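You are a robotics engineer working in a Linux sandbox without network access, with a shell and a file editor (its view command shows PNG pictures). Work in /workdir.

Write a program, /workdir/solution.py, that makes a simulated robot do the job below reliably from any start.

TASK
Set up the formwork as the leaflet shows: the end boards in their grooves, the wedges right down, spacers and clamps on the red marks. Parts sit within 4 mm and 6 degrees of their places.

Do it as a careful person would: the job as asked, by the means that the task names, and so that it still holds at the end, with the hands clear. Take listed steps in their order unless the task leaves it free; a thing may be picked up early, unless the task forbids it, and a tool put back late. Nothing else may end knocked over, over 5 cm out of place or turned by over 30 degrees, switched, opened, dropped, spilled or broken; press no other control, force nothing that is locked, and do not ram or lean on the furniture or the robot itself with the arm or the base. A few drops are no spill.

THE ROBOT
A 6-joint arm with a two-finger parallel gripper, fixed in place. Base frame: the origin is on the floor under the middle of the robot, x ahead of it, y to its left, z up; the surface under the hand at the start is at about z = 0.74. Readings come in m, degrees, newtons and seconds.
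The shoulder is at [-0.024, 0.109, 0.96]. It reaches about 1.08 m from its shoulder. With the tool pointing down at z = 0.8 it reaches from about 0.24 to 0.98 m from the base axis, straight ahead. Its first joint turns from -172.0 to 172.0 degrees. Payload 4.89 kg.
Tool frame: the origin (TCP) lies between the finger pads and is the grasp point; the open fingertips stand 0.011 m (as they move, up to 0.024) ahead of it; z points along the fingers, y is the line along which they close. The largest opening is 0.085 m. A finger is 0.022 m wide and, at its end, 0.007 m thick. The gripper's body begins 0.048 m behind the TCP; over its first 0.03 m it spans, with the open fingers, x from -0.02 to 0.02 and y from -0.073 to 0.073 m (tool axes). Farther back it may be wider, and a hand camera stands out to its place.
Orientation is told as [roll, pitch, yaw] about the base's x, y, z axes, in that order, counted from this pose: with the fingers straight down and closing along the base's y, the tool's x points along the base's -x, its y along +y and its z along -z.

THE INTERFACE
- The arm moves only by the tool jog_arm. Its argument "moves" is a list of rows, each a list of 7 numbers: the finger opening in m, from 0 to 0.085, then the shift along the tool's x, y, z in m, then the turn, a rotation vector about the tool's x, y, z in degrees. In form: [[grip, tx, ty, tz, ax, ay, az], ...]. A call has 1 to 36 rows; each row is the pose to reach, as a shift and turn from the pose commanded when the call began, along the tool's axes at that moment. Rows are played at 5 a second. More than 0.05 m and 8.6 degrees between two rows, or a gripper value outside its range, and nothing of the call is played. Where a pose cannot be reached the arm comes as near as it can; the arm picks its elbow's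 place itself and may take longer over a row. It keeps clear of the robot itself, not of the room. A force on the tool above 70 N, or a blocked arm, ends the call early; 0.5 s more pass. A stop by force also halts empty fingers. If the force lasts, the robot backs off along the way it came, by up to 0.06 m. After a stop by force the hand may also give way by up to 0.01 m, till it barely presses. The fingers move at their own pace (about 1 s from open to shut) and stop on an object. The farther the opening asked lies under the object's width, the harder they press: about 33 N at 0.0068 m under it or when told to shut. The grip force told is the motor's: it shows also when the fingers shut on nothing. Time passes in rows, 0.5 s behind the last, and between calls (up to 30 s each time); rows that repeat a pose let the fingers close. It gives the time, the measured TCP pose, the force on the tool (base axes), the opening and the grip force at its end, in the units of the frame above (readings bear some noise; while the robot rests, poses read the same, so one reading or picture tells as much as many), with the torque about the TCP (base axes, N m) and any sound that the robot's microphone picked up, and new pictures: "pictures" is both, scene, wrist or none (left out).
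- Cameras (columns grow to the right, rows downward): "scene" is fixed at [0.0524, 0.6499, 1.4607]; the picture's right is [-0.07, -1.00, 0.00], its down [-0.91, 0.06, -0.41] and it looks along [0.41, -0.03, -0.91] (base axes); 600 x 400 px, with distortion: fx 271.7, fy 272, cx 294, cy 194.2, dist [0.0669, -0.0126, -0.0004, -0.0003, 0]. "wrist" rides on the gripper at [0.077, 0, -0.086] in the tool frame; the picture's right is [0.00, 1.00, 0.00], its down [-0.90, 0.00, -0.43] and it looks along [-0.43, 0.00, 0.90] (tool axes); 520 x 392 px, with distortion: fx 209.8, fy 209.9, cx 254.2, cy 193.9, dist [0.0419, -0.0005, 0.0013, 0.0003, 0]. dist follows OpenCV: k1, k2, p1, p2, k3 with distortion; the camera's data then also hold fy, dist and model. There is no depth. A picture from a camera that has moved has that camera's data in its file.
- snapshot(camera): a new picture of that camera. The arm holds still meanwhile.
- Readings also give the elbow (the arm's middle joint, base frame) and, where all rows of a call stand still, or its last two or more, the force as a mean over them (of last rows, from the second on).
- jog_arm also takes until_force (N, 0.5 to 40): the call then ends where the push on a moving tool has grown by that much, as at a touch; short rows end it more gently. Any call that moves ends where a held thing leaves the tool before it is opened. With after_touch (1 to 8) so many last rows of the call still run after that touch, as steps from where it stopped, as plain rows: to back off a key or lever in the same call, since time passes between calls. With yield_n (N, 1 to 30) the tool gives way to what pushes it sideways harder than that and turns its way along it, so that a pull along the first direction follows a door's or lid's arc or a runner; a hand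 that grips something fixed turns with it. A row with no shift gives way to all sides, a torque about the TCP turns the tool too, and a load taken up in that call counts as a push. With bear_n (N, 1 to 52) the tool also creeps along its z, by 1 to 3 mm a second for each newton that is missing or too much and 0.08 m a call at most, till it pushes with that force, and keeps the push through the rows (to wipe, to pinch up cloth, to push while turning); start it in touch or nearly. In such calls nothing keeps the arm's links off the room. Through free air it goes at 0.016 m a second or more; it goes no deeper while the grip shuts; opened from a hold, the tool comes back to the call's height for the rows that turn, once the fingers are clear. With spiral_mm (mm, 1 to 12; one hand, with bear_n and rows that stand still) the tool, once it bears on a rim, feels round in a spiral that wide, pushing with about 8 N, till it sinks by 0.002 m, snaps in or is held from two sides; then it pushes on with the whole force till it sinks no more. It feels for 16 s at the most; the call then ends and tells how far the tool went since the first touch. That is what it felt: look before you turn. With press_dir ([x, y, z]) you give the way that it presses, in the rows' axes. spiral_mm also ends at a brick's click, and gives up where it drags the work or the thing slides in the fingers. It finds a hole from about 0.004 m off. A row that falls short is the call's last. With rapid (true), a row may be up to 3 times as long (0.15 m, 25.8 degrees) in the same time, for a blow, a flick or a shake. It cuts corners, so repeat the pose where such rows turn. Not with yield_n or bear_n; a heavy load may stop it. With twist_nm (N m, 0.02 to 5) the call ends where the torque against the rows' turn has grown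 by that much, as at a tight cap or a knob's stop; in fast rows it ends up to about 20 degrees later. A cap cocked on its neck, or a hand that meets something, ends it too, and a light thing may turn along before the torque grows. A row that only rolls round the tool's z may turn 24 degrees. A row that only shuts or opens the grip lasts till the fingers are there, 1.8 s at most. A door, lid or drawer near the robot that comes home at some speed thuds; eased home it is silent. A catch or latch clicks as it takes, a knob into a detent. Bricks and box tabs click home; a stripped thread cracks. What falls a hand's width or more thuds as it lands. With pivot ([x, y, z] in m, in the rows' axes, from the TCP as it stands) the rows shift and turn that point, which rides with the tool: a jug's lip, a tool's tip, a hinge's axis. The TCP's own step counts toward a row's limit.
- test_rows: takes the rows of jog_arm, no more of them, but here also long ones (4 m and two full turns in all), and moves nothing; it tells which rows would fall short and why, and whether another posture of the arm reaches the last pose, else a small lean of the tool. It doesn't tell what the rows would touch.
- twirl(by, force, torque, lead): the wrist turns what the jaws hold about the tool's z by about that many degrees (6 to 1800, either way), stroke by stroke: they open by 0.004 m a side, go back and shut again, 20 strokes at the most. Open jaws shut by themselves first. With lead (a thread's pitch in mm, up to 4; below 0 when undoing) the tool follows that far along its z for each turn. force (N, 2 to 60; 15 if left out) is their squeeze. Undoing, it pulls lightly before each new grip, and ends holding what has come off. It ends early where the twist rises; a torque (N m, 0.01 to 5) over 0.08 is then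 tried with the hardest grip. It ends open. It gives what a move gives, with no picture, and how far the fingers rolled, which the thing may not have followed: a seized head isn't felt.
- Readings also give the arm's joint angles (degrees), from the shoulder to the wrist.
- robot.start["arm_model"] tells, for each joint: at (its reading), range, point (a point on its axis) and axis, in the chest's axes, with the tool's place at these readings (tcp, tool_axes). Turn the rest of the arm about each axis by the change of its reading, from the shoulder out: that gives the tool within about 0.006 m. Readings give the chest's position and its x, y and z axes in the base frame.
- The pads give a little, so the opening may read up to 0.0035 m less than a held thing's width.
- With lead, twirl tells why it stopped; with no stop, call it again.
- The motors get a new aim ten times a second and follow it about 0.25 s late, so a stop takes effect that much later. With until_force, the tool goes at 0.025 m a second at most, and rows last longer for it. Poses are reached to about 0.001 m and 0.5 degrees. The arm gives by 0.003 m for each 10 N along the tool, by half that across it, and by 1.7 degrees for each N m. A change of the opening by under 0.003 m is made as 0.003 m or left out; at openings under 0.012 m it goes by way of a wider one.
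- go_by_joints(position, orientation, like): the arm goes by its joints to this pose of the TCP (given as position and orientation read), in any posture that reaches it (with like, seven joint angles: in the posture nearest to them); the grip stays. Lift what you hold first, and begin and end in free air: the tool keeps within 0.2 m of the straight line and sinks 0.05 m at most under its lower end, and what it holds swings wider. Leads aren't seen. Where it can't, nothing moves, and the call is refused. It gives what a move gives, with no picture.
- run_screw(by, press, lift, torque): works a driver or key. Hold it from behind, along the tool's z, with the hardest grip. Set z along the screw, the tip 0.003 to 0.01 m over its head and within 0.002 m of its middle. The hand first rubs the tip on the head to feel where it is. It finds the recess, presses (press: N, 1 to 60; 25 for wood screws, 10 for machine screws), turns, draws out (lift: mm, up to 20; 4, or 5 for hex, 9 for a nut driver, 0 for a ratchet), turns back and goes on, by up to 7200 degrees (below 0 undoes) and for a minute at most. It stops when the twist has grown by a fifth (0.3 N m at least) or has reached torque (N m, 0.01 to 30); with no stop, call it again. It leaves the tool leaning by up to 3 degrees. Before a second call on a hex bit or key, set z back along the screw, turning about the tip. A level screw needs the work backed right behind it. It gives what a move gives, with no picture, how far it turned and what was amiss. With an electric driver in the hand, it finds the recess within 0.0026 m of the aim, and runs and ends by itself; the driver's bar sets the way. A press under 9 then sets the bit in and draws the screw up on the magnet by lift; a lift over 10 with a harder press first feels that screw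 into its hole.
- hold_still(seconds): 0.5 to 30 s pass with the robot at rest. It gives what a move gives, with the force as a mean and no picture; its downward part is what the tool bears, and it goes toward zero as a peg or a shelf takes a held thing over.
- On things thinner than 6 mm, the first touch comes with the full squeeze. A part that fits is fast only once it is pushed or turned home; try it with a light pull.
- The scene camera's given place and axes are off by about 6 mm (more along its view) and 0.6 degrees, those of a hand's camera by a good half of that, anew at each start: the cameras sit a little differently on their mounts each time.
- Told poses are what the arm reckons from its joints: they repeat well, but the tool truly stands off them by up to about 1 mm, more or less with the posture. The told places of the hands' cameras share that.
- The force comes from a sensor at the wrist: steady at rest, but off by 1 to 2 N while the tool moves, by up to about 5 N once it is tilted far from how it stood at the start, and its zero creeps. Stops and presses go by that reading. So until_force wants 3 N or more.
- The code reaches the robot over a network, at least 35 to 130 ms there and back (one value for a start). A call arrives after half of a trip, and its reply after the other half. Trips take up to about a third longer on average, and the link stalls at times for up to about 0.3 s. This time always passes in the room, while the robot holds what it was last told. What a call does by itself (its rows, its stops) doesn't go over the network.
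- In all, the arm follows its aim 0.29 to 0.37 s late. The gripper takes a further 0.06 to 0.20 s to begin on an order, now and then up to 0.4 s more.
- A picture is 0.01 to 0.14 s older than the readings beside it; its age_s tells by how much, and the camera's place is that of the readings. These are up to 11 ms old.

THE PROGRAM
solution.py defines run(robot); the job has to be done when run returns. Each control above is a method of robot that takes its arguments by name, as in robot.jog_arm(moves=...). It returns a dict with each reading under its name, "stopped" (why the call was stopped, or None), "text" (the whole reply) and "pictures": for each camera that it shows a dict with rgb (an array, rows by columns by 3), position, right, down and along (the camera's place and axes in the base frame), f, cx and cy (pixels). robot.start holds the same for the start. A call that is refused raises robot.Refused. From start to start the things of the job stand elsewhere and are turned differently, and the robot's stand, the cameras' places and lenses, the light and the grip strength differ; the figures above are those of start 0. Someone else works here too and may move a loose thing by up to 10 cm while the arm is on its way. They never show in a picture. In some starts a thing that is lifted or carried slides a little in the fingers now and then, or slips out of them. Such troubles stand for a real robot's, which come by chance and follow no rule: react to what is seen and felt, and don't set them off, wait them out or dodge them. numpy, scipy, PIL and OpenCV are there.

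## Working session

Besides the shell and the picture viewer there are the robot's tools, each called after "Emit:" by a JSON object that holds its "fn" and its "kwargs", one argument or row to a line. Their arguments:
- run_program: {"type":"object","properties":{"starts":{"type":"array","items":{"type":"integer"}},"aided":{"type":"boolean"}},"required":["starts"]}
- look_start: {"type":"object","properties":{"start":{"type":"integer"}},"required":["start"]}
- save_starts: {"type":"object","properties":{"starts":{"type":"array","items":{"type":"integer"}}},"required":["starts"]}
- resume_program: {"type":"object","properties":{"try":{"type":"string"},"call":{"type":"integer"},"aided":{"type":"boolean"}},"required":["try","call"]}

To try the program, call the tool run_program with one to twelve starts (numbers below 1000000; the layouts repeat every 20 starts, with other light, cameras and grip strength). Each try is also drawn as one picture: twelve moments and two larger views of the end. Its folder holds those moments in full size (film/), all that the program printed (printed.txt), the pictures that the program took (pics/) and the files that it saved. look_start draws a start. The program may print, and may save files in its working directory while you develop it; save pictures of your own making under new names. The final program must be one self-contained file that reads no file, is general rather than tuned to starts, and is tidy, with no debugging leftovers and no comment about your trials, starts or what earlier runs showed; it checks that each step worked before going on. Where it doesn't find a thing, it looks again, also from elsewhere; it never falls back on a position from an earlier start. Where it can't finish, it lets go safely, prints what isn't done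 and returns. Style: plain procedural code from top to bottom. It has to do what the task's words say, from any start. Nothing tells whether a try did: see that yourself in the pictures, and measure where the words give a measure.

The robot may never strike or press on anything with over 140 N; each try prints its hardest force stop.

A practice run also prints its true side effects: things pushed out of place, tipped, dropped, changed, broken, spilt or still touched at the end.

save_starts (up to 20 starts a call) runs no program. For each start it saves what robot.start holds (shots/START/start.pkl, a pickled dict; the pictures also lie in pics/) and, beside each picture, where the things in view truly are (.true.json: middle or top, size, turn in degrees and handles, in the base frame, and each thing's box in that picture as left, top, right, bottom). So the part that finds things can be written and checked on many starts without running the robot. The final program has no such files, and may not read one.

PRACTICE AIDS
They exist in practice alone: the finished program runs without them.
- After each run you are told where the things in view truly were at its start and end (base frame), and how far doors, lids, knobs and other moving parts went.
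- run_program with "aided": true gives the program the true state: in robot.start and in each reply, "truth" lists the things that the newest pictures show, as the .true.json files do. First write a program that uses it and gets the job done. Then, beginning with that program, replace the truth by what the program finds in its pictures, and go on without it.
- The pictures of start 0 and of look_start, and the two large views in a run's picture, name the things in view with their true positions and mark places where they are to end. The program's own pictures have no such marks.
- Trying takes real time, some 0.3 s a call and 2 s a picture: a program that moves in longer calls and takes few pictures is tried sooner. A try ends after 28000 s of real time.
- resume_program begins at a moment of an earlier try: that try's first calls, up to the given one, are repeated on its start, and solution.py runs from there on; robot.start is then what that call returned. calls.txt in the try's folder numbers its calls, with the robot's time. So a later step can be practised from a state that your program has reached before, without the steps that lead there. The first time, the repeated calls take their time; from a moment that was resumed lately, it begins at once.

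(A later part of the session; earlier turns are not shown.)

```bash
cd /workdir && ls && wc -l src/*.py && cat mk.sh && cat src/a_shapes.py src/b_vision.py
```

```text
cols.pkl
ed.py
explore_base.py
h.py
held.pkl
m2.py
m3.py
m_parts.py
m_plate.py
meas.py
mk.sh
ov.py
pics
plate.pkl
plates.pkl
runs
shots
show.py
solution.py
src
start0
sv.py
t0.py
t1.py
t10.py
t11.py
t12.py
t13.py
t14.py
t15.py
t16.py
t17.py
t18.py
t19.py
t2.py
t3.py
t4.py
t5.py
t6.py
t7.py
t8.py
t9.py
v
x_dev.py
x_survey.py
x_track.py
  256 src/a_shapes.py
  224 src/b_vision.py
  213 src/c_find.py
  164 src/d_move.py
  103 src/e_plan.py
   89 src/f_form.py
  400 src/g_task.py
 1449 total
cat src/[a-z]_*.py > solution.py; [ "$1" = final ] || cat x_dev.py >> solution.py; python -c "import solution" && wc -l solution.py
"""Sets up the practice formwork in the order of the leaflet.

Parts are found by matching their edges in the hand camera's pictures. Lengths are in mm,
angles in degrees and poses are 4 x 4 frames in the robot's base frame. The plate's frame has
its origin on the table between the pins, x along the side boards and y toward the back rail.
"""
from functools import cache

import cv2
import numpy as np
from scipy.spatial import ConvexHull
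from scipy.spatial.transform import Rotation

inv = np.linalg.inv
norm = np.linalg.norm


class Trouble(Exception):
    """A step did not work out."""


# ---------------------------------------------------------------- frames

def frame(shift=(0, 0, 0), turn=(0, 0, 0)):
    pose = np.eye(4)
    pose[:3, :3] = Rotation.from_rotvec(turn, degrees=True).as_matrix()
    pose[:3, 3] = shift
    return pose


def spin(x=0, y=0, z=0):
    return frame(turn=(x, y, z))


def shifted(pose, by):
    return frame(by) @ pose


def raised(pose, by):
    return shifted(pose, (0, 0, by))


def carry(pose, points):
    return np.asarray(points) @ pose[:3, :3].T + pose[:3, 3]


def turn_of(pose):
    return Rotation.from_matrix(pose[:3, :3]).as_rotvec(degrees=True)


def heading(vector):
    return np.degrees(np.arctan2(vector[1], vector[0]))


def wrap(angle):
    return (angle + 180) % 360 - 180


# ---------------------------------------------------------------- shapes

def extrude(profile, axis, start, end):
    profile = np.array(profile, float)
    return np.vstack([np.insert(profile, axis, start, 1), np.insert(profile, axis, end, 1)])


def box(x0, x1, y0, y1, z0, z1):
    return extrude([(x0, y0), (x1, y0), (x1, y1), (x0, y1)], 2, z0, z1)


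def circle(radius, centre=(0, 0), corners=24):
    angle = np.arange(corners) * 2 * np.pi / corners
    return np.c_[np.cos(angle), np.sin(angle)] * radius + centre


def at_height(outline, z):
    return np.insert(np.array(outline, float), 2, z, 1)


def planes_of(corners):
    return np.unique(ConvexHull(corners).equations.round(6), axis=0)


def distance(points, solids):
    """How far each point lies outside the nearest of some convex solids (below 0: inside)."""
    return np.min([(points @ planes[:, :3].T + planes[:, 3]).max(-1) for planes in solids], axis=0)


def spread(start, end, step):
    count = max(1, int(norm(end - start) / step))
    return start + (end - start) * ((np.arange(count) + 0.5) / count)[:, None]


def make_shape(pieces, marks=(), step=4.0):
    """Samples the edges and the skin of a body made of convex pieces and painted outlines."""
    solids = [planes_of(piece) for piece in pieces]
    edges, skin = [], []
    for piece in pieces:
        hull = ConvexHull(piece)
        for face, corners in enumerate(hull.simplices):
            normal = hull.equations[face, :3]
            a, b, c = piece[corners]
            for middle in spread(a, (b + c) / 2, 2 * step):
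                share = norm(middle - a) / norm((b + c) / 2 - a)
                skin += [[*point, *normal] for point in spread(a + (b - a) * share, a + (c - a) * share, 2 * step)]
            for skipped, other in enumerate(hull.neighbors[face]):
                beyond = hull.equations[other, :3]
                if other < face or normal @ beyond > 0.999:
                    continue
                start, end = piece[np.delete(corners, skipped)]
                along = (end - start) / norm(end - start)
                points = spread(start, end, step)
                around = circle(0.4, corners=20) @ [[0.99, 0.14], [-0.14, 0.99]] @ [normal, np.cross(along, normal)]
                buried = (distance(points[:, None] + around, solids) < 0).mean(1)
                if normal @ beyond > 0.9:
                    edges += [[*point, *along, *normal, *beyond] for point in points[buried < 0.55]]
                else:
                    edges += [[*point, *along, *[0] * 6] for point in points[(abs(buried - 0.5) > 0.08) & (buried < 0.9)]]
    for outline in marks:
        for start, end in zip(outline, np.roll(outline, -1, 0)):
            edges += [[*point, *(end - start) / norm(end - start), *[0] * 6] for point in spread(start, end, step)]
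    edges, skin = np.array(edges), np.array(skin)
    skin = skin[distance(skin[:, :3] + 0.3 * skin[:, 3:], solids) > 0]
    corners = np.vstack(pieces)
    middle = (corners.min(0) + corners.max(0)) / 2
    return dict(step=step, solids=solids, pieces=pieces, corners=corners, middle=middle, half=corners.max(0) - middle,
                radius=norm(corners - middle, axis=1).max(), core=skin[::3, :3] - 4 * skin[::3, 3:],
                probes=np.vstack([corners, edges[::3, :3], skin[::6, :3]]),
                edge=edges[:, :3], along=edges[:, 3:6], flanks=edges[:, 6:].reshape(-1, 2, 3),
                skin=skin[:, :3], facing=skin[:, 3:])


BOTH = (-1, 1)
FLOOR = 21.0
RIM = FLOOR + 70
MARKS = [at_height([(s * 72, -52), (s * 98, -52), (s * 98, 52), (s * 72, 52)], FLOOR + 0.3) for s in BOTH]
BLOCK = [(-83.6, FLOOR), (-88.0, 59), (-90.4, 61.2), (-108, 61.2), (-122.2, FLOOR)]
SHEET = np.array([(-210, -96, 2), (210, -96, 2), (210, 57, 265), (-210, 57, 265.0)])
SHAPES = dict(
    plate=make_shape(
        [box(-184, 184, -124.4, 103.6, 0, FLOOR), box(-175, 175, 73.3, 97.8, FLOOR, 39.9)]
        + [box(s * 150.9, s * 175, -95, 73.3, FLOOR, 34.3) for s in BOTH]
        + [extrude(BLOCK, 0, s * 13, s * 63) for s in BOTH]
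        + [np.vstack([at_height(circle(9.1, (s * 35, 0)), FLOOR), at_height(circle(7.1, (s * 35, 0)), 35)]) for s in BOTH],
        MARKS, 5),
    wall=make_shape([box(-700, 700, 450, 470, 0, 700)], step=100),
    leaflet=make_shape([np.vstack([SHEET, SHEET + (0, 4, -2)]), box(-210, 210, -92, 96, 0, 2)], step=10),
    stand=make_shape([box(-60, 60, -25, 25, 0, 6)] + [box(-60, 60, s * 7.4, s * 25, 6, 36) for s in BOTH]),
    rack=make_shape([box(-71, 71, -37, 37, 0, 4)] + [box(s * 59, s * 71, a, b, 4, 20) for s in BOTH
                                                     for a, b in ((-37, -26.7), (-13.3, 13.3), (26.7, 37))]),
    side=make_shape(
        [box(-149.8, 149.8, -10.4, 4.4, 0, 69.8), box(-116.8, 116.8, 4.4, 10.4, 0, 69.8)]
        + [box(s * 133.2, s * 149.8, 4.4, 10.4, 0, 69.8) for s in BOTH],
        [np.array([(s * x, -10.4, 0), (s * x, 10.4, 0), (s * x, 10.4, 69.8), (s * x, -10.4, 69.8)])
         for s in BOTH for x in (72.6, 97.4)]),
    end=make_shape([box(-57.4, 57.4, -7.4, 7.4, 0, 69.5)], step=3),
    wedge=make_shape([extrude([(-5, 0), (5, 0), (10, 85), (-10, 85)], 0, -17.5, 17.5)], step=2.5),
    spacer=make_shape(
        [box(-51, 51, -11, 11, 0, 17), extrude([(-19.6, 17), (19.6, 17), (19.6, 24), (17.5, 27), (-17.5, 27), (-19.6, 24)], 1, -11, 11)]
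        + [extrude([(s * 30.4, 17), (s * 51, 17), (s * 51, 27), (s * 32.5, 27), (s * 30.4, 24)], 1, -11, 11) for s in BOTH], step=2.5),
    bar=make_shape([extrude(circle(5.2, corners=16), 0, -107.5, 107.5)], step=3),
    pipe=make_shape([extrude(circle(12.5), 2, 0, 70)], [at_height(circle(9.5), z) for z in (0, 70)], 2.5),
    clamp=make_shape(
        [box(-80.9, 80.9, -9.9, 9.9, 30, 41.9)]
        + [extrude([(s * 80.9, 30), (s * 80.9, 0), (s * 76.2, 0), (s * 73.7, 6.5), (s * 73.7, 30)], 1, -9.9, 9.9) for s in BOTH],
        [at_height([(-79.7, -8.7), (79.7, -8.7), (79.7, 8.7), (-79.7, 8.7)], 42)], 3))

# What the program knows as it goes: the robot, its last reply, the aim of the arm and of the
# fingers, the hand camera's correction, the pictures, the things and the one in the hand.
state = {}


# ---------------------------------------------------------------- the hand and the arm

CAMERA = np.array([77.0, 0, -86])


def fingertip(opening):
    """How far the fingertips stand ahead of the tool's origin."""
    return np.sqrt(57.5 ** 2 - (opening / 2 - 5.7) ** 2) - 33


def finger_links(opening):
    """One finger's links as (start, end, radius, half width), in the tool's y and z."""
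    tip = np.array([opening / 2, fingertip(opening)])
    crank = np.radians(33) - np.arcsin((opening / 2 - 5.7) / 57.5)
    driver = np.array([30.6 + 31.7 * np.cos(crank), -83.5 + 31.7 * np.sin(crank)])
    joint, knuckle = tip + (7.5, -44.5), tip + (25.5, -51)
    inner = joint + (np.array([13.2, -77.5]) - joint) * 0.25
    return [(tip + (3.5, -3.5), tip + (3.5, -34), 3.5, 11), (tip + (8.5, -13), tip + (9.5, -40), 4.5, 7.5),
            (joint, knuckle, 6, 7.5), (knuckle, driver, 6, 13.5), (joint, inner, 6, 15),
            (inner, np.array([13.2, -77.5]), 6, 19.5)]


def hand_pieces(opening):
    """Convex pieces that cover what the hand camera sees of the gripper, in the tool's frame."""
    pieces = [box(-30, 30, -30, 30, -110, -58)]
    for start, end, radius, half in finger_links(opening):
        profile = np.vstack([circle(radius * 1.1, start, 8), circle(radius * 1.1, end, 8)])
        pieces += [extrude(profile * (s, 1), 0, -half, half) for s in BOTH]
    tip = fingertip(opening)
    return pieces + [box(-11, 11, s * opening / 2, s * (opening / 2 + 7), tip - 37.5, tip) for s in BOTH]


@cache
def hand_balls(opening):
    """Balls (x, y, z, radius) that fill the fingers, the gripper's body and the camera."""
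    balls = [(0, 0, -90, 38), (0, -35, -88, 22), (0, 35, -88, 22), (0, 0, -125, 42), (0, 0, -165, 44), (0, 0, -205, 48),
             (84, 0, -100, 28), (58, 0, -118, 20)]
    for start, end, radius, half in finger_links(opening):
        for y, z in np.linspace(start, end, int(norm(end - start) / (1.5 * radius)) + 2):
            balls += [(x, s * y, z, radius) for s in BOTH for x in np.linspace(radius - half, half - radius, int(half / radius) + 1)]
    balls += [(x, s * (opening / 2 + y), fingertip(opening), 0) for s in BOTH for x in (-11, 0, 11) for y in (0, 7)]
    return np.array(balls)


def learn_arm(start):
    """Takes the arm's lengths from its model: a base joint, a planar arm and an offset wrist."""
    model = start["arm_model"]
    point = (np.array(model["point"]) + start["chest position"]) * 1000
    axis = np.array(model["axis"])
    tool = (np.array(model["tcp"]) + start["chest position"]) * 1000
    state["arm"] = dict(
        base=point[0], upper=norm(np.cross(point[3] - point[1], axis[1])), fore=norm(np.cross(point[4] - point[3], axis[1])),
        offset=(point[5] - point[0]) @ axis[1], wrist=norm(np.cross(point[6] - point[4], axis[1]) @ axis[6]),
        hand=(tool - point[5]) @ axis[6])


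def posture(tool):
    """The arm's swing, wrist roll, elbow bend and link balls at a tool pose; None if out of reach."""
    arm = state["arm"]
    wrist = tool[:3, 3] - arm["hand"] * tool[:3, 2]
    out = wrist - arm["base"]
    if norm(out[:2]) < 260:
        return None
    swing = np.arctan2(out[1], out[0]) - np.arcsin(arm["offset"] / norm(out[:2]))
    ahead, left = np.array([np.cos(swing), np.sin(swing), 0]), np.array([-np.sin(swing), np.cos(swing), 0])
    link = np.cross(tool[:3, 2], left)
    if norm(link) < 0.4:
        return None
    link /= norm(link)
    reach = out - arm["wrist"] * link - arm["offset"] * left
    span = norm(reach)
    bend = np.degrees(np.arccos(np.clip((span ** 2 - arm["upper"] ** 2 - arm["fore"] ** 2) / (2 * arm["upper"] * arm["fore"]), -1, 1)))
    roll = np.degrees(np.arctan2(np.cross(tool[:3, 0], link) @ tool[:3, 2], -link @ tool[:3, 0]))
    if not 20 < bend < 150 or abs(roll) > 165:
        return None
    rise = np.arctan2(reach[2], reach @ ahead) + np.arccos((span ** 2 + arm["upper"] ** 2 - arm["fore"] ** 2) / (2 * span * arm["upper"]))
    elbow = arm["upper"] * (np.cos(rise) * ahead + (0, 0, np.sin(rise)))
    slope = np.degrees(np.arctan2(link[2], link @ ahead) - np.arctan2((reach - elbow)[2], (reach - elbow) @ ahead))
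    if slope > 105:
        return None
    balls = [(*wrist, 62), (*wrist - arm["wrist"] * link, 62)]
    balls += [(*arm["base"] + elbow + (reach - elbow) * share, 58) for share in (0.5, 0.75, 1)]
    return dict(swing=np.degrees(swing), roll=roll, bend=bend, balls=np.array(balls))


# ---------------------------------------------------------------- pictures

def make_view(picture, tool=None, opening=None):
    """Prepares a picture; those of the hand camera come with the tool's pose and the opening."""
    told = np.eye(4)
    told[:3, :3] = Rotation.from_matrix(np.c_[picture["right"], picture["down"], picture["along"]]).as_matrix()
    told[:3, 3] = np.array(picture["position"]) * 1000
    image = cv2.GaussianBlur(picture["rgb"].astype(np.float32), (0, 0), 0.7)
    view = dict(told=told, tool=tool, image=image, focal=np.array([picture["f"], picture.get("fy", picture["f"])]),
                centre=np.array([picture["cx"], picture["cy"]]), dist=picture.get("dist", np.zeros(5)))
    level = image.mean(2) + 25
    dx, dy = (cv2.Sobel(image, -1, *order) / 8 / level[..., None] for order in ((1, 0), (0, 1)))
    xx, yy, xy = (dx * dx).sum(2), (dy * dy).sum(2), (dx * dy).sum(2)
    view["grain"] = float(np.sqrt(np.percentile(xx + yy, 30)))
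    view["grid"] = np.dstack([xx - yy, 2 * xy]) / (xx + yy + (2 * view["grain"] + 0.025) ** 2)[..., None]
    view["free"] = np.zeros(level.shape, np.uint8)
    view["free"][4:-4, 4:-4] = 1
    if tool is not None:
        for piece in hand_pieces(opening):
            blank(view, carry(tool, piece), 5)
    chroma = -np.diff(np.log(image + 6), axis=2)
    grey = (abs(chroma) < 0.2).all(2) & (view["free"] > 0)
    view["chroma"] = chroma - (np.median(chroma[grey], axis=0) if grey.any() else 0)
    return view


def camera_of(view):
    return view["told"] if view["tool"] is None else view["told"] @ state["mount"]


def project(view, points):
    """The pixels of points; those behind or far beside the camera fall outside the picture."""
    local = carry(inv(camera_of(view)), points)
    x, y = np.moveaxis(local[..., :2] / np.maximum(local[..., 2:], 1), -1, 0).clip(-30, 30)
    square = np.minimum(x * x + y * y, 3.5)
    k1, k2, p1, p2, k3 = view["dist"]
    radial = 1 + square * (k1 + square * (k2 + square * k3))
    bent = np.stack([x * radial + 2 * p1 * x * y + p2 * (square + 2 * x * x),
                     y * radial + p1 * (square + 2 * y * y) + 2 * p2 * x * y], -1)
    return np.where(local[..., 2:] > 1, bent * view["focal"] + view["centre"], -1e4)


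def blank(view, corners, margin):
    """Leaves what a convex piece covers out of a picture."""
    pixels = project(view, corners)
    pixels = pixels[pixels[:, 0] > -9e3]
    if len(pixels):
        outline = cv2.convexHull(pixels.round().astype(np.int32))
        cv2.fillConvexPoly(view["free"], outline, 0)
        cv2.polylines(view["free"], [outline], True, 0, 2 * margin)


def lookup(image, pixels, method=cv2.INTER_LINEAR):
    pixels = np.asarray(pixels, np.float32)
    if pixels.ndim == 2:
        return lookup(image, pixels[None], method)[0]
    return cv2.remap(image, pixels, None, method)


def hidden(eye, points, solids):
    """Which points a solid hides from the eye."""
    covered = np.zeros(len(points), bool)
    for planes in solids:
        near = planes[:, :3] @ eye + planes[:, 3] + 0.3
        far = points @ planes[:, :3].T + planes[:, 3] + 0.3
        share = near / np.where(near == far, 1e-9, near - far)
        enter = np.where((near > 0) & (far <= 0), share, 0).max(1)
        leave = np.where((near <= 0) & (far > 0), share, 1).min(1)
        covered |= (enter < leave) & ~((near > 0) & (far > 0)).any(1)
    return covered


def in_sight(view, kind, pose, points, others):
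    """The indices of those points of a thing, given in its own frame, that a picture shows."""
    shape, eye = SHAPES[kind], camera_of(view)[:3, 3]
    world = carry(pose, points)
    seen = np.flatnonzero(lookup(view["free"], project(view, world), cv2.INTER_NEAREST))
    if len(seen):
        seen = seen[~hidden(carry(inv(pose), eye), points[seen], shape["solids"])]
    ray = carry(pose, shape["middle"]) - eye
    for other in others:
        body = SHAPES[other["kind"]]
        aside = carry(other["pose"], body["middle"]) - eye
        share = np.clip(aside @ ray / (ray @ ray), 0, 1)
        if len(seen) and norm(aside - share * ray) < body["radius"] + shape["radius"]:
            back = inv(other["pose"])
            seen = seen[~hidden(carry(back, eye), carry(back, world[seen]), body["solids"])]
    return seen


def edges_in(view, kind, pose, others):
    """A thing's visible edge points, with their pixels and the edges' normals in the picture."""
    shape = SHAPES[kind]
    toward = carry(inv(pose), camera_of(view)[:3, 3]) - shape["edge"]
    outline = np.flatnonzero(np.einsum("nij,nj->ni", shape["flanks"], toward).prod(1) <= 0)
    seen = outline[in_sight(view, kind, pose, shape["edge"][outline], others)]
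    points = carry(pose, shape["edge"][seen])
    pixels = project(view, points)
    along = project(view, points + shape["along"][seen] @ pose[:3, :3].T) - pixels
    length = norm(along, axis=1)
    clear = length * norm(toward[seen], axis=1) > 0.25 * view["focal"][0]
    return points[clear], pixels[clear], along[clear][:, ::-1] * (-1, 1) / length[clear, None]


def measure(view, kind, pose, others, reach):
    """Rows of (point, pixels per mm across the edge, pixels to the picture's edge, weight)."""
    points, pixels, normal = edges_in(view, kind, pose, others)
    if not len(points):
        return np.zeros((0, 8))
    steps = np.arange(-reach - 1, reach + 1.01, 0.5)
    line = pixels[:, None] + steps[:, None] * normal[:, None]
    profile = np.mean([lookup(view["image"], line + s * normal[:, None, ::-1] * (-1, 1), cv2.INTER_CUBIC) for s in (-1, 0, 1)], axis=0)
    slope = norm(profile[:, 2:] - profile[:, :-2], axis=2)
    before, here, after, steps = slope[:, :-2], slope[:, 1:-1], slope[:, 2:], steps[2:-2]
    strength = here / (profile[:, 2:-2].mean(2) + 25)
    peak = (here > before) & (here >= after) & (strength > view["grain"] + 0.012)
    merit = peak * np.sqrt(strength.clip(0, 0.3)) * np.exp(-1.5 * (steps / reach) ** 2)
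    best = np.arange(len(points)), merit.argmax(1)
    offset = steps[best[1]] + 0.25 * (before[best] - after[best]) / np.minimum(before[best] - 2 * here[best] + after[best], -1e-6)
    gain = np.stack([((project(view, points + unit) - pixels) * normal).sum(1) for unit in np.eye(3)], 1)
    weight = np.minimum(strength[best] / (4 * view["grain"] + 0.08), 1)
    return np.c_[points, gain, offset, weight][peak[best]]


def levers(rows, pivot):
    """How the edges move in the picture as a thing shifts along and turns about a frame's axes."""
    gain, axes = rows[:, 3:6], pivot[:3, :3]
    return np.c_[gain @ axes, np.radians(np.cross(rows[:, :3] - pivot[:3, 3], gain) @ axes)]


def settle(slopes, rows, so_far, doubt, reach):
    """One robust least squares step; the changes so far are held back by how much they are in doubt."""
    prior = 1 / np.square(doubt)
    step = np.zeros(len(prior))
    for scale in (0.6, 0.4, 0.3, 0.2):
        weight = rows[:, 7] / (1 + ((rows[:, 6] - slopes @ step) / (scale * reach)) ** 2)
        step = np.linalg.solve((slopes.T * weight) @ slopes + np.diag(prior), slopes.T @ (weight * rows[:, 6]) - prior * so_far)
    return step


ON_TABLE = (20, 20, 0.15, 0.02, 0.02, 10)


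def fit(kind, pose, views, others=(), doubt=ON_TABLE, pivot=None, reaches=(5, 3, 2, 1.5)):
    """Moves a pose, about a pivot frame, till the thing's edges lie on those in the pictures."""
    if pivot is None:
        pivot = frame(carry(pose, SHAPES[kind]["middle"]))
    start, change = inv(pivot) @ pose, np.zeros(6)
    for reach in reaches:
        rows = np.vstack([measure(view, kind, pose, others, reach) for view in views])
        change += settle(levers(rows, shifted(pivot, pivot[:3, :3] @ change[:3])), rows, change, doubt, reach)
        pose = pivot @ frame(change[:3], change[3:]) @ start
    return pose


def fit_held(kind, pose, view, pads, doubt, reaches):
    """Like fit(), between the pads. Edges that run along the pads say nothing sure of a slide between them."""
    start, change = inv(pads) @ pose, np.zeros(6)
    for reach in reaches:
        rows = measure(view, kind, pose, (), reach)
        slopes = levers(rows, shifted(pads, pads[:3, :3] @ change[:3]))
        slopes[abs(slopes[:, 1]) > 0.6 * norm(slopes[:, :3], axis=1), ::2] *= 0.1
        change += settle(slopes, rows, change, doubt, reach)
        pose = pads @ frame(change[:3], change[3:]) @ start
    return pose


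def held_evidence(kind, pose, view):
    """Like evidence(), between the pads, where the few edges that run across them say the most."""
    values, across = support(view, kind, pose) - 0.35, abs(edges_in(view, kind, pose, ())[2][:, 0]) < 0.6
    return values[across].sum() * SHAPES[kind]["step"] / 3 + 8 * values[~across].sum() / (len(values) - across.sum() + 5)


def rows_from_afar(view, pose):
    """Rows like those of measure() for a plate that may lie many pixels off in a picture."""
    fits = [fit("plate", shifted(pose, (x, y, 0)), [view], (), (10, 10, 10, 0.2, 0.2, 1), reaches=(4, 3, 2))
            for x in (-7, 0, 7) for y in (-7, 0, 7)]
    seen = max(fits, key=lambda each: support(view, "plate", each).sum())
    rows = measure(view, "plate", seen, (), 2)
    rows[:, 6] += (rows[:, 3:6] * (rows[:, :3] - carry(pose @ inv(seen), rows[:, :3]))).sum(1)
    return rows


def calibrate(plate, views):
    """Finds the hand camera's true place on its mount together with the plate's pose."""
    change, start = np.zeros(12), plate["pose"]
    doubt = (20, 20, 3, 0.05, 0.05, 5, 4, 4, 4, 0.5, 0.5, 0.5)
    for reach in (20, 10, 3, 2, 1.5, 1.5):
        rows = [rows_from_afar(view, plate["pose"]) if reach > 5 else measure(view, "plate", plate["pose"], (), reach) for view in views]
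        slopes = np.vstack([np.c_[levers(part, plate["pose"]), -levers(part, camera_of(view))] for part, view in zip(rows, views)])
        change += settle(slopes, np.vstack(rows), change, doubt, reach)
        plate["pose"] = start @ frame(change[:3], change[3:6])
        state["mount"] = frame(change[6:9], change[9:])


def reading_bias(views):
    """The constant level shift between the tool's readings and the frame in which the camera's places are told."""
    slopes = np.vstack([np.c_[view["tool"][:3, :3], np.eye(3, 2)] for view in views])
    seen = np.concatenate([view["told"][:3, 3] - view["tool"][:3, 3] for view in views])
    return np.r_[np.linalg.lstsq(slopes, seen, rcond=None)[0][3:], 0]


def drift(view, things, others):
    """The small move that lays things of known pose on their edges in one picture."""
    pivot = frame((*view["tool"][:2, 3], state["table"] + RIM))
    change, move = np.zeros(6), np.eye(4)
    for reach in (3, 2, 1.5):
        moved = [dict(kind=thing["kind"], pose=move @ thing["pose"]) for thing in things]
        rows = np.vstack([measure(view, thing["kind"], thing["pose"], [*others, *(each for each in moved if each is not thing)], reach)
                          for thing in moved])
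        change += settle(levers(rows, pivot), rows, change, (0.5, 0.5, 0.15, 0.02, 0.02, 0.15), reach)
        move = pivot @ frame(change[:3], change[3:]) @ inv(pivot)
    return move


def support(view, kind, pose, others=()):
    """For each visible edge point, how clearly the picture has such an edge there (-1 to 1)."""
    _, pixels, normal = edges_in(view, kind, pose, others)
    if not len(pixels):
        return np.zeros(0)
    x, y = normal.T
    return (lookup(view["grid"], pixels) * np.c_[x * x - y * y, 2 * x * y]).sum(1)
```

```bash
cd /workdir && cat src/c_find.py src/d_move.py src/e_plan.py
```

```text
# ---------------------------------------------------------------- finding things

# Ranges of log(red / green) and log(green / blue), counted from the table's grey.
COLOURS = dict(plate=(0.45, 1.6, -0.35, 0.45), leaflet=(-0.12, 0.16, -0.1, 0.3), stand=(0.03, 0.28, 0.13, 0.56),
               rack=(0.03, 0.28, 0.13, 0.56), side=(-0.1, 0.42, 0.33, 2), end=(0.08, 0.56, -0.08, 0.28), wedge=(0.24, 0.52, 0.2, 0.7),
               spacer=(-0.07, 0.08, -0.09, 0.12), bar=(0.1, 0.4, 0.04, 0.45), pipe=(0.48, 1.1, 0.33, 1.5), clamp=(-0.07, 0.08, -0.1, 0.1))
PIXEL = 2.0
FIXED = ("plate", "wall", "leaflet")


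def resting(kind, turn):
    """A part's pose when it rests on the floor, turned in a given way, with its middle over the origin."""
    shape = SHAPES[kind]
    pose = turn @ frame(-shape["middle"])
    return raised(pose, -carry(pose, shape["corners"])[:, 2].min())


# The ways in which a thing may rest: first the usual one, then those of a thing that has fallen.
UPRIGHT = np.eye(4)
FALLEN = dict(side=[spin(x=90), spin(x=-90)], end=[spin(x=90), spin(y=90)], wedge=[spin(x=86.6), spin(y=90)],
              spacer=[spin(x=90), spin(x=180)], bar=[UPRIGHT], pipe=[spin(y=90)], clamp=[spin(x=90), spin(x=180)])
USUAL = {kind: raised(UPRIGHT, dict(bar=16.5, wedge=3).get(kind, 0)) for kind in SHAPES}


def tinted(chroma, kind):
    low, high = np.reshape(COLOURS[kind], (2, 2)).T
    return ((chroma > low) & (chroma < high)).all(-1)


def outline_from_above(kind, rest):
    """The height of a resting thing's upper outline, and that outline's points and directions."""
    shape = SHAPES[kind]
    points, along = carry(rest, shape["edge"]), shape["along"] @ rest[:3, :3].T
    if kind == "plate":
        keep = abs(points[:, 2] - MARKS[0][0, 2]) < 0.1
    elif kind == "leaflet":
        keep = (points[:, 2] < 3) & (points[:, 1] < -95)
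    else:
        keep = ((shape["flanks"] @ (rest[2, :3] + 0.01)).prod(1) <= 0) & (abs(along[:, 2]) < 0.5)
        keep &= ~hidden(carry(inv(rest), (0, 0, 1e5)), shape["edge"] + 0.5 * rest[2, :3], shape["solids"])
        keep &= ~hidden(carry(inv(rest), (0, 0, 1e5)), shape["edge"], shape["solids"])
        keep &= points[:, 2] > np.percentile(points[keep, 2], 75) - 11
    return np.median(points[keep, 2]), points[keep, :2], np.arctan2(along[keep, 1], along[keep, 0])


def edge_map(views, kind, floor, z):
    """The edges beside a kind's colour, laid on a level plane and averaged over the pictures."""
    points = np.dstack([floor, np.full(floor.shape[:2], z)])
    total, count = np.zeros((*floor.shape[:2], 2), np.float32), np.full(floor.shape[:2], 0.7, np.float32)
    for view in views:
        pixels = project(view, points).astype(np.float32)
        ray = points - camera_of(view)[:3, 3]
        seen = lookup(view["free"], pixels, cv2.INTER_NEAREST) * np.clip(-3 * ray[..., 2] / norm(ray, axis=2) - 1.4, 0, 1)
        if not seen.any():
            continue
        image = lookup(view["image"], pixels)
        dx, dy = (cv2.Sobel(image, -1, *order) / 8 / (image.mean(2, keepdims=True) + 25) for order in ((1, 0), (0, 1)))
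        xx, yy, xy = (dx * dx).sum(2), (dy * dy).sum(2), (dx * dy).sum(2)
        beside = cv2.dilate(tinted(lookup(view["chroma"], pixels), kind).astype(np.uint8), np.ones((3, 3)))
        total += np.dstack([xx - yy, 2 * xy]) * (seen * beside / (xx + yy + (2 * view["grain"] + 0.03) ** 2))[..., None]
        count += seen
    return total / count[..., None]


def guesses(kind, rest, views, area, most):
    """The likeliest poses of a thing that rests in a given way within an area (frame, x0, x1, y0, y1)."""
    ground, x0, x1, y0, y1 = area
    height, points, direction = outline_from_above(kind, rest)
    half = int(norm(points, axis=1).max() / PIXEL) + 2
    grid = np.dstack(np.meshgrid(np.arange(x0 / PIXEL - half, x1 / PIXEL + half), np.arange(y0 / PIXEL - half, y1 / PIXEL + half))) * PIXEL
    edges = edge_map(views, kind, grid @ ground[:2, :2].T + ground[:2, 3], ground[2, 3] + height)
    best, best_yaw = np.full(grid.shape[:2], -1, np.float32), np.zeros(grid.shape[:2])
    yaws = np.arange(-30, 30, 1.0) if kind == "leaflet" else np.linspace(0, 180, int(1.6 * half), endpoint=False)
    for yaw in yaws:
        cells = (points @ spin(z=yaw)[:2, :2].T / PIXEL + half).round().astype(int)
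        angle = 2 * (direction + np.radians(yaw + 90))
        match = 0
        for layer, values in enumerate((np.cos(angle), np.sin(angle))):
            kernel = np.zeros((2 * half + 1,) * 2, np.float32)
            np.add.at(kernel, (cells[:, 1], cells[:, 0]), values / len(points))
            match = match + cv2.filter2D(edges[..., layer], -1, kernel, borderType=cv2.BORDER_CONSTANT)
        best_yaw[match > best] = yaw
        best = np.maximum(best, match)
    peaks = (best == cv2.dilate(best, np.ones((7, 7)))) & (best > 0.08)
    peaks[:half], peaks[-half:], peaks[:, :half], peaks[:, -half:] = False, False, False, False
    order = np.argsort(-best[peaks])[:most]
    return [ground @ frame((*place, 0), (0, 0, yaw)) @ rest for place, yaw in zip(grid[peaks][order], best_yaw[peaks][order])]


def rate(kind, pose, views, others=()):
    """How well the pictures bear a pose out: by edges, by colour, and how many full views that rests on."""
    shape = SHAPES[kind]
    edges, colours = [], []
    for view in views:
        edges.append(support(view, kind, pose, others))
        toward = carry(inv(pose), camera_of(view)[:3, 3]) - shape["skin"]
        front = (toward * shape["facing"]).sum(1) > 0.3 * norm(toward, axis=1)
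        skin = shape["skin"][front][::max(1, front.sum() // 120)]
        skin = skin[in_sight(view, kind, pose, skin, others)]
        if len(skin):
            colours.append(tinted(lookup(view["chroma"], project(view, carry(pose, skin))), kind))
    edges = np.concatenate(edges)
    if len(edges) < 15 or not colours:
        return 0.0, 0.0, 0.0
    crisp = (shape["flanks"] == 0).all((1, 2))
    return edges.mean(), np.concatenate(colours).mean(), len(edges) / (0.6 * crisp.sum() + 0.1 * (~crisp).sum())




def facing(views, kind, pose, most=6):
    """The nearest pictures that have a thing in their frame."""
    shape = SHAPES[kind]
    points = carry(pose, shape["probes"][::len(shape["probes"]) // 20])
    worth = [lookup(view["free"], project(view, points), cv2.INTER_NEAREST).mean()
             / norm(camera_of(view)[:3, 3] - points.mean(0)) for view in views]
    return [views[index] for index in np.argsort(worth)[::-1][:most] if worth[index] > 0]


def merit(kind, pose, views, others):
    """One figure for how surely a thing has a pose."""
    edges, colour, amount = rate(kind, pose, views, others)
    return edges * min(1, colour / 0.55) * amount / (amount + 0.12)


def evidence(kind, pose, views, others=()):
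    """The count of edge points that the pictures show, less those that they should show and don't."""
    return sum((support(view, kind, pose, others) - 0.35).sum() for view in views)


def half_turned(kind, pose):
    middle = frame(carry(pose, SHAPES[kind]["middle"]))
    return middle @ spin(z=180) @ inv(middle) @ pose


def check_grooves(thing, views, margin):
    """Turns a side board's pose round if the pictures show its grooves on the other face."""
    if thing["kind"] == "side" and abs(thing["pose"][2, 2]) > 0.9:
        others, turned = obstacles(thing), half_turned("side", thing["pose"])
        if evidence("side", turned, views, others) > evidence("side", thing["pose"], views, others) + margin:
            thing["pose"] = fit("side", turned, views, others, reaches=(2, 1.5))


def overlaps(kind, pose, things):
    points = np.vstack([SHAPES[kind]["probes"], SHAPES[kind]["core"]])
    return gap(np.insert(carry(pose, points), 3, 0, 1), things, 0) < -2.8


def on_bench(kind, pose):
    x, y, _ = carry(inv(state["plate"]["pose"]) @ pose, SHAPES[kind]["middle"])
    return abs(x) < 605 and -410 < y < 440


def candidates(kind, rest, views, area, most):
    """Fitted poses, each with the pictures that show it, for a thing that rests in a given way."""
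    known = obstacles()
    doubt = np.add(ON_TABLE, (0, 0, 3 * (kind == "wedge"), 0, 0, 0))
    reaches = (12, 8, 5, 3, 2, 1.5) if kind == "leaflet" else (3, 2, 1.5)
    for guess in guesses(kind, rest, views, area, most):
        near = facing(views, kind, guess)
        if not near or not on_bench(kind, guess) or rate(kind, guess, near, known)[1] < 0.15:
            continue
        starts = [guess] if np.allclose(rest[:3, :3], np.eye(3)) else [guess, half_turned(kind, guess)]
        pose = max((fit(kind, start, near, known, doubt, reaches=reaches) for start in starts), key=lambda each: merit(kind, each, near, known))
        if kind == "leaflet" or not overlaps(kind, pose, known):
            yield pose, near


def lacking(kind=None):
    return [thing for thing in state["things"] if thing["pose"] is None and kind in (None, thing["kind"])]


def search(views, area, kinds=None):
    """Gives poses to the things that lack one, the best borne out first. Fallen ones come second."""
    found, wanted = [], lacking()
    for sure, fallen in ((0.54, False), (0.42, True)):
        for kind in filter(lacking, kinds or SHAPES):
            for rest in [resting(kind, turn) for turn in FALLEN.get(kind, ())] if fallen else [USUAL[kind]]:
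                found += [[None, kind, pose, near] for pose, near in candidates(kind, rest, views, area, 6)]
        while found:
            for entry in found:
                if entry[0] is None:
                    entry[0] = merit(*entry[1:], obstacles())
            worth, kind, pose, near = max(found, key=lambda entry: entry[0])
            if worth < sure:
                break
            thing = lacking(kind)[0]
            thing["pose"] = pose
            found = [entry for entry in found if lacking(entry[1]) and not overlaps(entry[1], entry[2], [thing])]
            for entry in found:
                if norm(entry[2][:3, 3] - pose[:3, 3]) < SHAPES[kind]["radius"] + 100:
                    entry[0] = None
    for thing in wanted:
        if thing["pose"] is not None:
            check_grooves(thing, facing(views, thing["kind"], thing["pose"]), 0)


def lose(thing):
    thing.update(last=thing["pose"], pose=None, place=None)


def review(views, within=350):
    """Refits the loose things that some pictures show well; those that are gone lose their pose."""
    for thing in obstacles():
        kind, pose, others = thing["kind"], thing["pose"], obstacles(thing)
        near = [view for view in facing(views, kind, pose) if norm(camera_of(view)[:3, 3] - pose[:3, 3]) < within]
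        if kind in FIXED or thing["place"] or not near or rate(kind, pose, near, others)[2] < 0.3:
            continue
        height = 2 if kind == "wedge" and len(near) > 2 else 0.15
        thing["pose"] = fit(kind, pose, near, others, (2, 2, height, 0.02, 0.02, 2), reaches=(4, 3, 2, 1.5))
        check_grooves(thing, near, 8)
        if merit(kind, thing["pose"], near, others) < 0.3:
            lose(thing)
# ---------------------------------------------------------------- moving

DOWN = spin(y=180)


def note(reply):
    """Keeps a reply's readings."""
    tool = np.eye(4)
    tool[:3, :3] = Rotation.from_euler("xyz", reply["orientation"], degrees=True).as_matrix()
    state["tool"] = frame(np.array(reply["position"]) * 1000 + state["bias"]) @ tool @ DOWN
    state["opening"] = min(reply["width"] * 1000, 85.3)
    state["force"] = np.array(reply.get("mean force") or reply["force"], float)
    state["reply"] = reply
    return reply


def play(poses, grip=None, **options):
    """Plays tool poses as rows; tells whether all were played. The reckoned aim is drawn toward the readings."""
    if grip is not None:
        state["grip"] = float(np.clip(grip, 0, 85))
    for first in range(0, len(poses), 36):
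        batch = poses[first:first + 36]
        steps = [inv(state["aim"]) @ pose for pose in batch]
        rows = [[state["grip"] / 1000, *(step[:3, 3] / 1000).tolist(), *turn_of(step).tolist()] for step in steps]
        reply = note(state["robot"].jog_arm(moves=rows, **options))
        miss = inv(batch[-1]) @ state["tool"]
        if reply["stopped"] or norm(miss[:3, 3]) > 12 or norm(turn_of(miss)) > 4:
            state["aim"] = state["tool"]
            return False
        state["aim"] = batch[-1] @ frame(0.4 * miss[:3, 3], 0.3 * turn_of(miss))
    return True


def lean_and_yaw(tool):
    """Splits the tool's turn into a lean and a yaw, the yaw counted so as to pass the wrist's free range."""
    axis = np.cross((0, 0, -1), tool[:3, 2])
    lean = axis / max(norm(axis), 1e-9) * np.degrees(np.arctan2(norm(axis), -tool[2, 2]))
    joints = posture(tool)
    middle = joints["swing"] - joints["roll"] if joints else heading(tool[:3, 3]) - 12
    return np.r_[lean[:2], middle + wrap(heading(-(spin(*-lean) @ tool)[:3, 0]) - middle)]


def glide(start, goal, step=45.0, turn=8.0):
    """Poses along a straight line that speed up and slow down smoothly."""
    first, last = (np.r_[pose[:3, 3], lean_and_yaw(pose)] for pose in (start, goal))
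    span = last - first
    count = int(1.5 * max(norm(span[:3]) / step, (norm(span[3:5]) + abs(span[5])) / turn)) + 1
    share = np.arange(1, count + 1) / count
    return [frame(p[:3], (p[3], p[4], 0)) @ spin(z=p[5]) @ DOWN for p in first + span * (share ** 2 * (3 - 2 * share))[:, None]]


def bulk(tool, opening, load):
    """Balls (x, y, z, radius) for the hand and its load, which is given as (kind, pose in the tool)."""
    balls = hand_balls(round(opening))
    if load is not None:
        balls = np.vstack([balls, np.insert(carry(load[1], SHAPES[load[0]]["probes"]), 3, 0, 1)])
    return np.c_[carry(tool, balls[:, :3]), balls[:, 3]]


def gap(balls, things, limit=40.0):
    """The least gap between some balls and the things, up to a limit."""
    least = limit
    for thing in things:
        shape, pose = SHAPES[thing["kind"]], thing["pose"]
        local = (balls[:, :3] - pose[:3, 3]) @ pose[:3, :3]
        near = (abs(local - shape["middle"]) - shape["half"]).max(1) - balls[:, 3] < least
        if near.any():
            least = min(least, (distance(local[near], shape["solids"]) - balls[near, 3]).min())
    return least


def headroom(balls):
    return (balls[:, 2] - balls[:, 3]).min() - state["table"]


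def clearance(tool, opening, things, load=None, limit=40.0):
    """The least gap between the arm, the hand and its load, and the table and the things."""
    joints = posture(tool)
    if joints is None:
        return -100.0
    balls = np.vstack([bulk(tool, opening, load), joints["balls"]])
    return min(headroom(balls), gap(balls, things, limit))


def route(start, goal, opening, load=None):
    """A clear way from one tool pose to another: up, across above all loose things, and down."""
    things = obstacles()

    def leg_is_clear(first, last, need, growth, wanted):
        return all(clearance(pose, opening, things, load, wanted) >= min(wanted, need + growth * norm(pose[:3, 3] - first[:3, 3]))
                   for pose in glide(first, last, 20, 6)[::-1])

    ends = (start, goal)
    needs = [max(clearance(end, opening, things, load), least) - 1.5 for end, least in zip(ends, (-5, 0))]
    top = max(end[2, 3] + max(0, 110 - headroom(bulk(end, opening, load))) for end in ends)
    for wanted in (24.0, 9.0):
        for rise in (0, 25, 55, 100, 160, 230):
            stops = []
            for end, need in zip(ends, needs):
                above = raised(end, top + rise - end[2, 3])
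                drawn = [(shifted(above, -share * end[:3, 3] * (1, 1, 0)), 0.15 * (share > 0)) for share in (0, 0.03, 0.07, 0.13, 0.2)]
                stops.append(next((stop for stop, growth in drawn if clearance(stop, opening, things, load, wanted) >= wanted
                                   and leg_is_clear(end, stop, need, growth, wanted)), None))
            if all(stop is not None for stop in stops) and leg_is_clear(*stops, wanted, 0, wanted):
                return glide(start, stops[0]) + glide(*stops) + glide(stops[1], goal) + [goal]
    return None


def obstacles(*but):
    return [thing for thing in state["things"] if thing["pose"] is not None and not any(thing is other for other in but)]


def travel(goal, grip=None):
    """Takes the hand, with what it holds, to a pose by a clear way."""
    held = state["held"]
    load = held and (held["thing"]["kind"], held["pose"])
    path = route(state["aim"], goal, max(state["opening"], grip or 0), load)
    if path is None:
        raise Trouble("there is no clear way for the hand")
    if not play(path, grip):
        raise Trouble("the hand was stopped on its way")


def slide(goal, grip=None):
    """A short straight move in free air."""
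    if not play(glide(state["aim"], goal, 14, 4) + [goal], grip):
        raise Trouble("the hand was stopped on its way")


def creep(goal, force, step=2.0):
    """A slow straight move that ends at a touch; tells whether it got to the end without one."""
    move = inv(state["aim"]) @ goal
    count = int(np.clip(norm(move[:3, 3]) / step, 2, 36))
    shares = np.arange(1, count + 1) / count
    return play([state["aim"] @ frame(move[:3, 3] * share, turn_of(move) * share) for share in shares], until_force=force)


def backed(tool, by):
    return tool @ frame((0, 0, -by))


def snap(camera="wrist"):
    reply = state["robot"].snapshot(camera=camera)
    if camera == "scene":
        return make_view(reply["pictures"][camera])
    return make_view(reply["pictures"][camera], state["tool"], state["opening"])


def looking(target, yaw, away, pitch):
    """The tool pose from which the hand camera has a point in the free middle of its picture."""
    tool = spin(z=yaw) @ spin(y=pitch) @ DOWN
    return frame(np.array(target) - tool[:3, :3] @ (CAMERA + away * np.array((-0.26, 0, 0.966)))) @ tool


def view_of(target, yaw=None, away=370, pitches=(10, 0, -10, -20, -30, -40)):
    """Takes a picture of a point from above; gives a list with that one, or an empty list."""
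    for pitch in pitches:
        tool = looking(target, heading(target) if yaw is None else yaw, away, pitch)
        if clearance(tool, 85, obstacles()) > 20 and route(state["aim"], tool, 85):
            travel(tool, 85)
            return [snap()]
    return []


# ---------------------------------------------------------------- planning grasps

# Where a part can be held: the point, the yaw of the closing line from the part's y, the width
# there, how far the fingertips may reach past the point, and what speaks against that hold.
HOLDS = dict(
    side=[((x, 0, 58), 0, 20.8, (10, 4), abs(x) / 12) for x in (0, -20, 20)],
    end=[((x, 0, 58), 0, 14.8, (10, 4), abs(x) / 10) for x in (0, -15, 15, -30, 30)],
    wedge=[((0, y, 73), 90, 35, (10, 4), abs(y) / 6) for y in (0, -4, 4, -7, 7)] + [((0, 0, 77), 0, 19.5, (8, 3), 4)],
    spacer=[((x, 0, 19), 0, 22, (7, 3), abs(x) / 5) for x in (0, -8, 8, -15, 15, -24, 24, -40, 40)],
    bar=[((x, 0, 0), 0, 10.4, (7, 3), abs(x) / 12) for x in (0, -15, 15, -35, 35)],
    pipe=[((0, 0, 56), 0, 25, (10, 4), 0)],
    clamp=[((x, 0, 36), 0, 19.4, (8, 3), abs(x) / 10) for x in (0, -15, 15)])

# The turns about its middle that leave a part looking the same.
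SAME = dict(
    side=[UPRIGHT, spin(y=180)], end=[UPRIGHT, spin(z=180), spin(x=180), spin(y=180)],
    wedge=[UPRIGHT, spin(z=180)], spacer=[UPRIGHT, spin(z=180)], clamp=[UPRIGHT, spin(z=180)],
    bar=[spin(z=flip) @ spin(x=roll) for flip in (0, 180) for roll in range(0, 360, 4)],
    pipe=[spin(x=flip) @ spin(z=turn) for flip in (0, 180) for turn in range(0, 360, 15)])

# Tilting the hand this far lets its camera see the end face of the part in the fingers.
TILT = dict(clamp=15)

LOOK = 85.0
RELEASE = 8.0


def alike(kind, pose):
    middle = frame(SHAPES[kind]["middle"])
    return [pose @ middle @ turn @ inv(middle) for turn in SAME[kind]]


def slant(tool):
    return np.degrees(np.arccos(np.clip(-tool[2, 2], -1, 1)))


def slant_cost(tool):
    return slant(tool) / 15 + (slant(tool) / 30) ** 2


def pose_cost(tools, opening, things):
    """What speaks against some tool poses: tight gaps, a stretched arm, a twisted wrist."""
    least = 6.0
    for tool in tools:
        least = clearance(tool, opening, things, limit=least)
        if least < 1.2:
            return np.inf
    joints = [posture(tool) for tool in tools]
    bend, roll = min(each["bend"] for each in joints), max(abs(each["roll"]) for each in joints)
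    return (6 - least) ** 2 / 3 + max(0, 32 - bend) / 5 + roll / 200 + max(0, roll - 145) / 8


def best_setting(kind, in_hand, width, goals, things, bound=np.inf):
    """Of some goals, the one that suits a hold best, as (cost, goal); the goal is None if none does."""
    back = inv(in_hand)
    options = [(goal["cost"] + slant_cost(goal["pose"] @ back), index) for index, goal in enumerate(goals)
               if goal["pose"][2, :3] @ back[:3, 2] < -0.35]
    best = bound, None
    for cost, index in sorted(options):
        if cost >= best[0]:
            break
        goal = goals[index]
        tool = goal["pose"] @ back
        way = [shifted(tool, goal["way"] * goal["hover"] * share) for share in (0, 1.0, 0.5)]
        cost += pose_cost(way + [backed(tool, 30)], width + RELEASE, things)
        if cost < best[0] and posture(raised(way[1], 30)):
            best = cost, goal
    return best


def best_grasp(thing, goals, bound=np.inf):
    """The best way to take a thing so that it can be set at one of some goals; None if there is none."""
    kind, others = thing["kind"], obstacles(thing)
    poses, options = alike(kind, thing["pose"]), []
    for point, yaw, width, depths, cost in HOLDS[kind]:
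        for tilt in np.arange(-97.5, 98, 7.5):
            for flip in (0, 180) if kind == "side" else (0,):
                for depth in depths:
                    grasp = frame(point, (0, 0, yaw + flip)) @ spin(y=tilt) @ DOWN @ frame((0, 0, depth - fingertip(width)))
                    against = cost + (depths[0] - depth) / 4 + np.clip(TILT.get(kind, -99) + tilt, 0, 20) * 0.4
                    options += [(against + slant_cost(pose @ grasp), pose, grasp, width)
                                for pose in poses if pose[2, :3] @ grasp[:3, 2] < -0.4]
    best, settings = None, {}
    for cost, pose, grasp, width in sorted(options, key=lambda option: option[0]):
        tool = pose @ grasp
        if cost >= bound:
            break
        if not all(posture(each) for each in (tool, raised(tool, 45), backed(tool, LOOK))):
            continue
        if id(grasp) not in settings:
            settings[id(grasp)] = best_setting(kind, inv(grasp), width, goals, others)[0]
        cost += settings[id(grasp)]
        way = [tool, backed(tool, 25), backed(tool, 55), backed(tool, LOOK), raised(tool, 45)]
        for slack in (16, 11, 7):
            if cost + (16 - slack) / 6 >= bound:
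                break
            total = cost + (16 - slack) / 6 + pose_cost(way, width + slack, others)
            if total < bound and gap(bulk(tool, width + slack, None), [thing]) > 1.2:
                bound = total
                best = dict(thing=thing, cost=total, turn=inv(thing["pose"]) @ pose, grasp=grasp, width=width, opening=width + slack)
    return best
```

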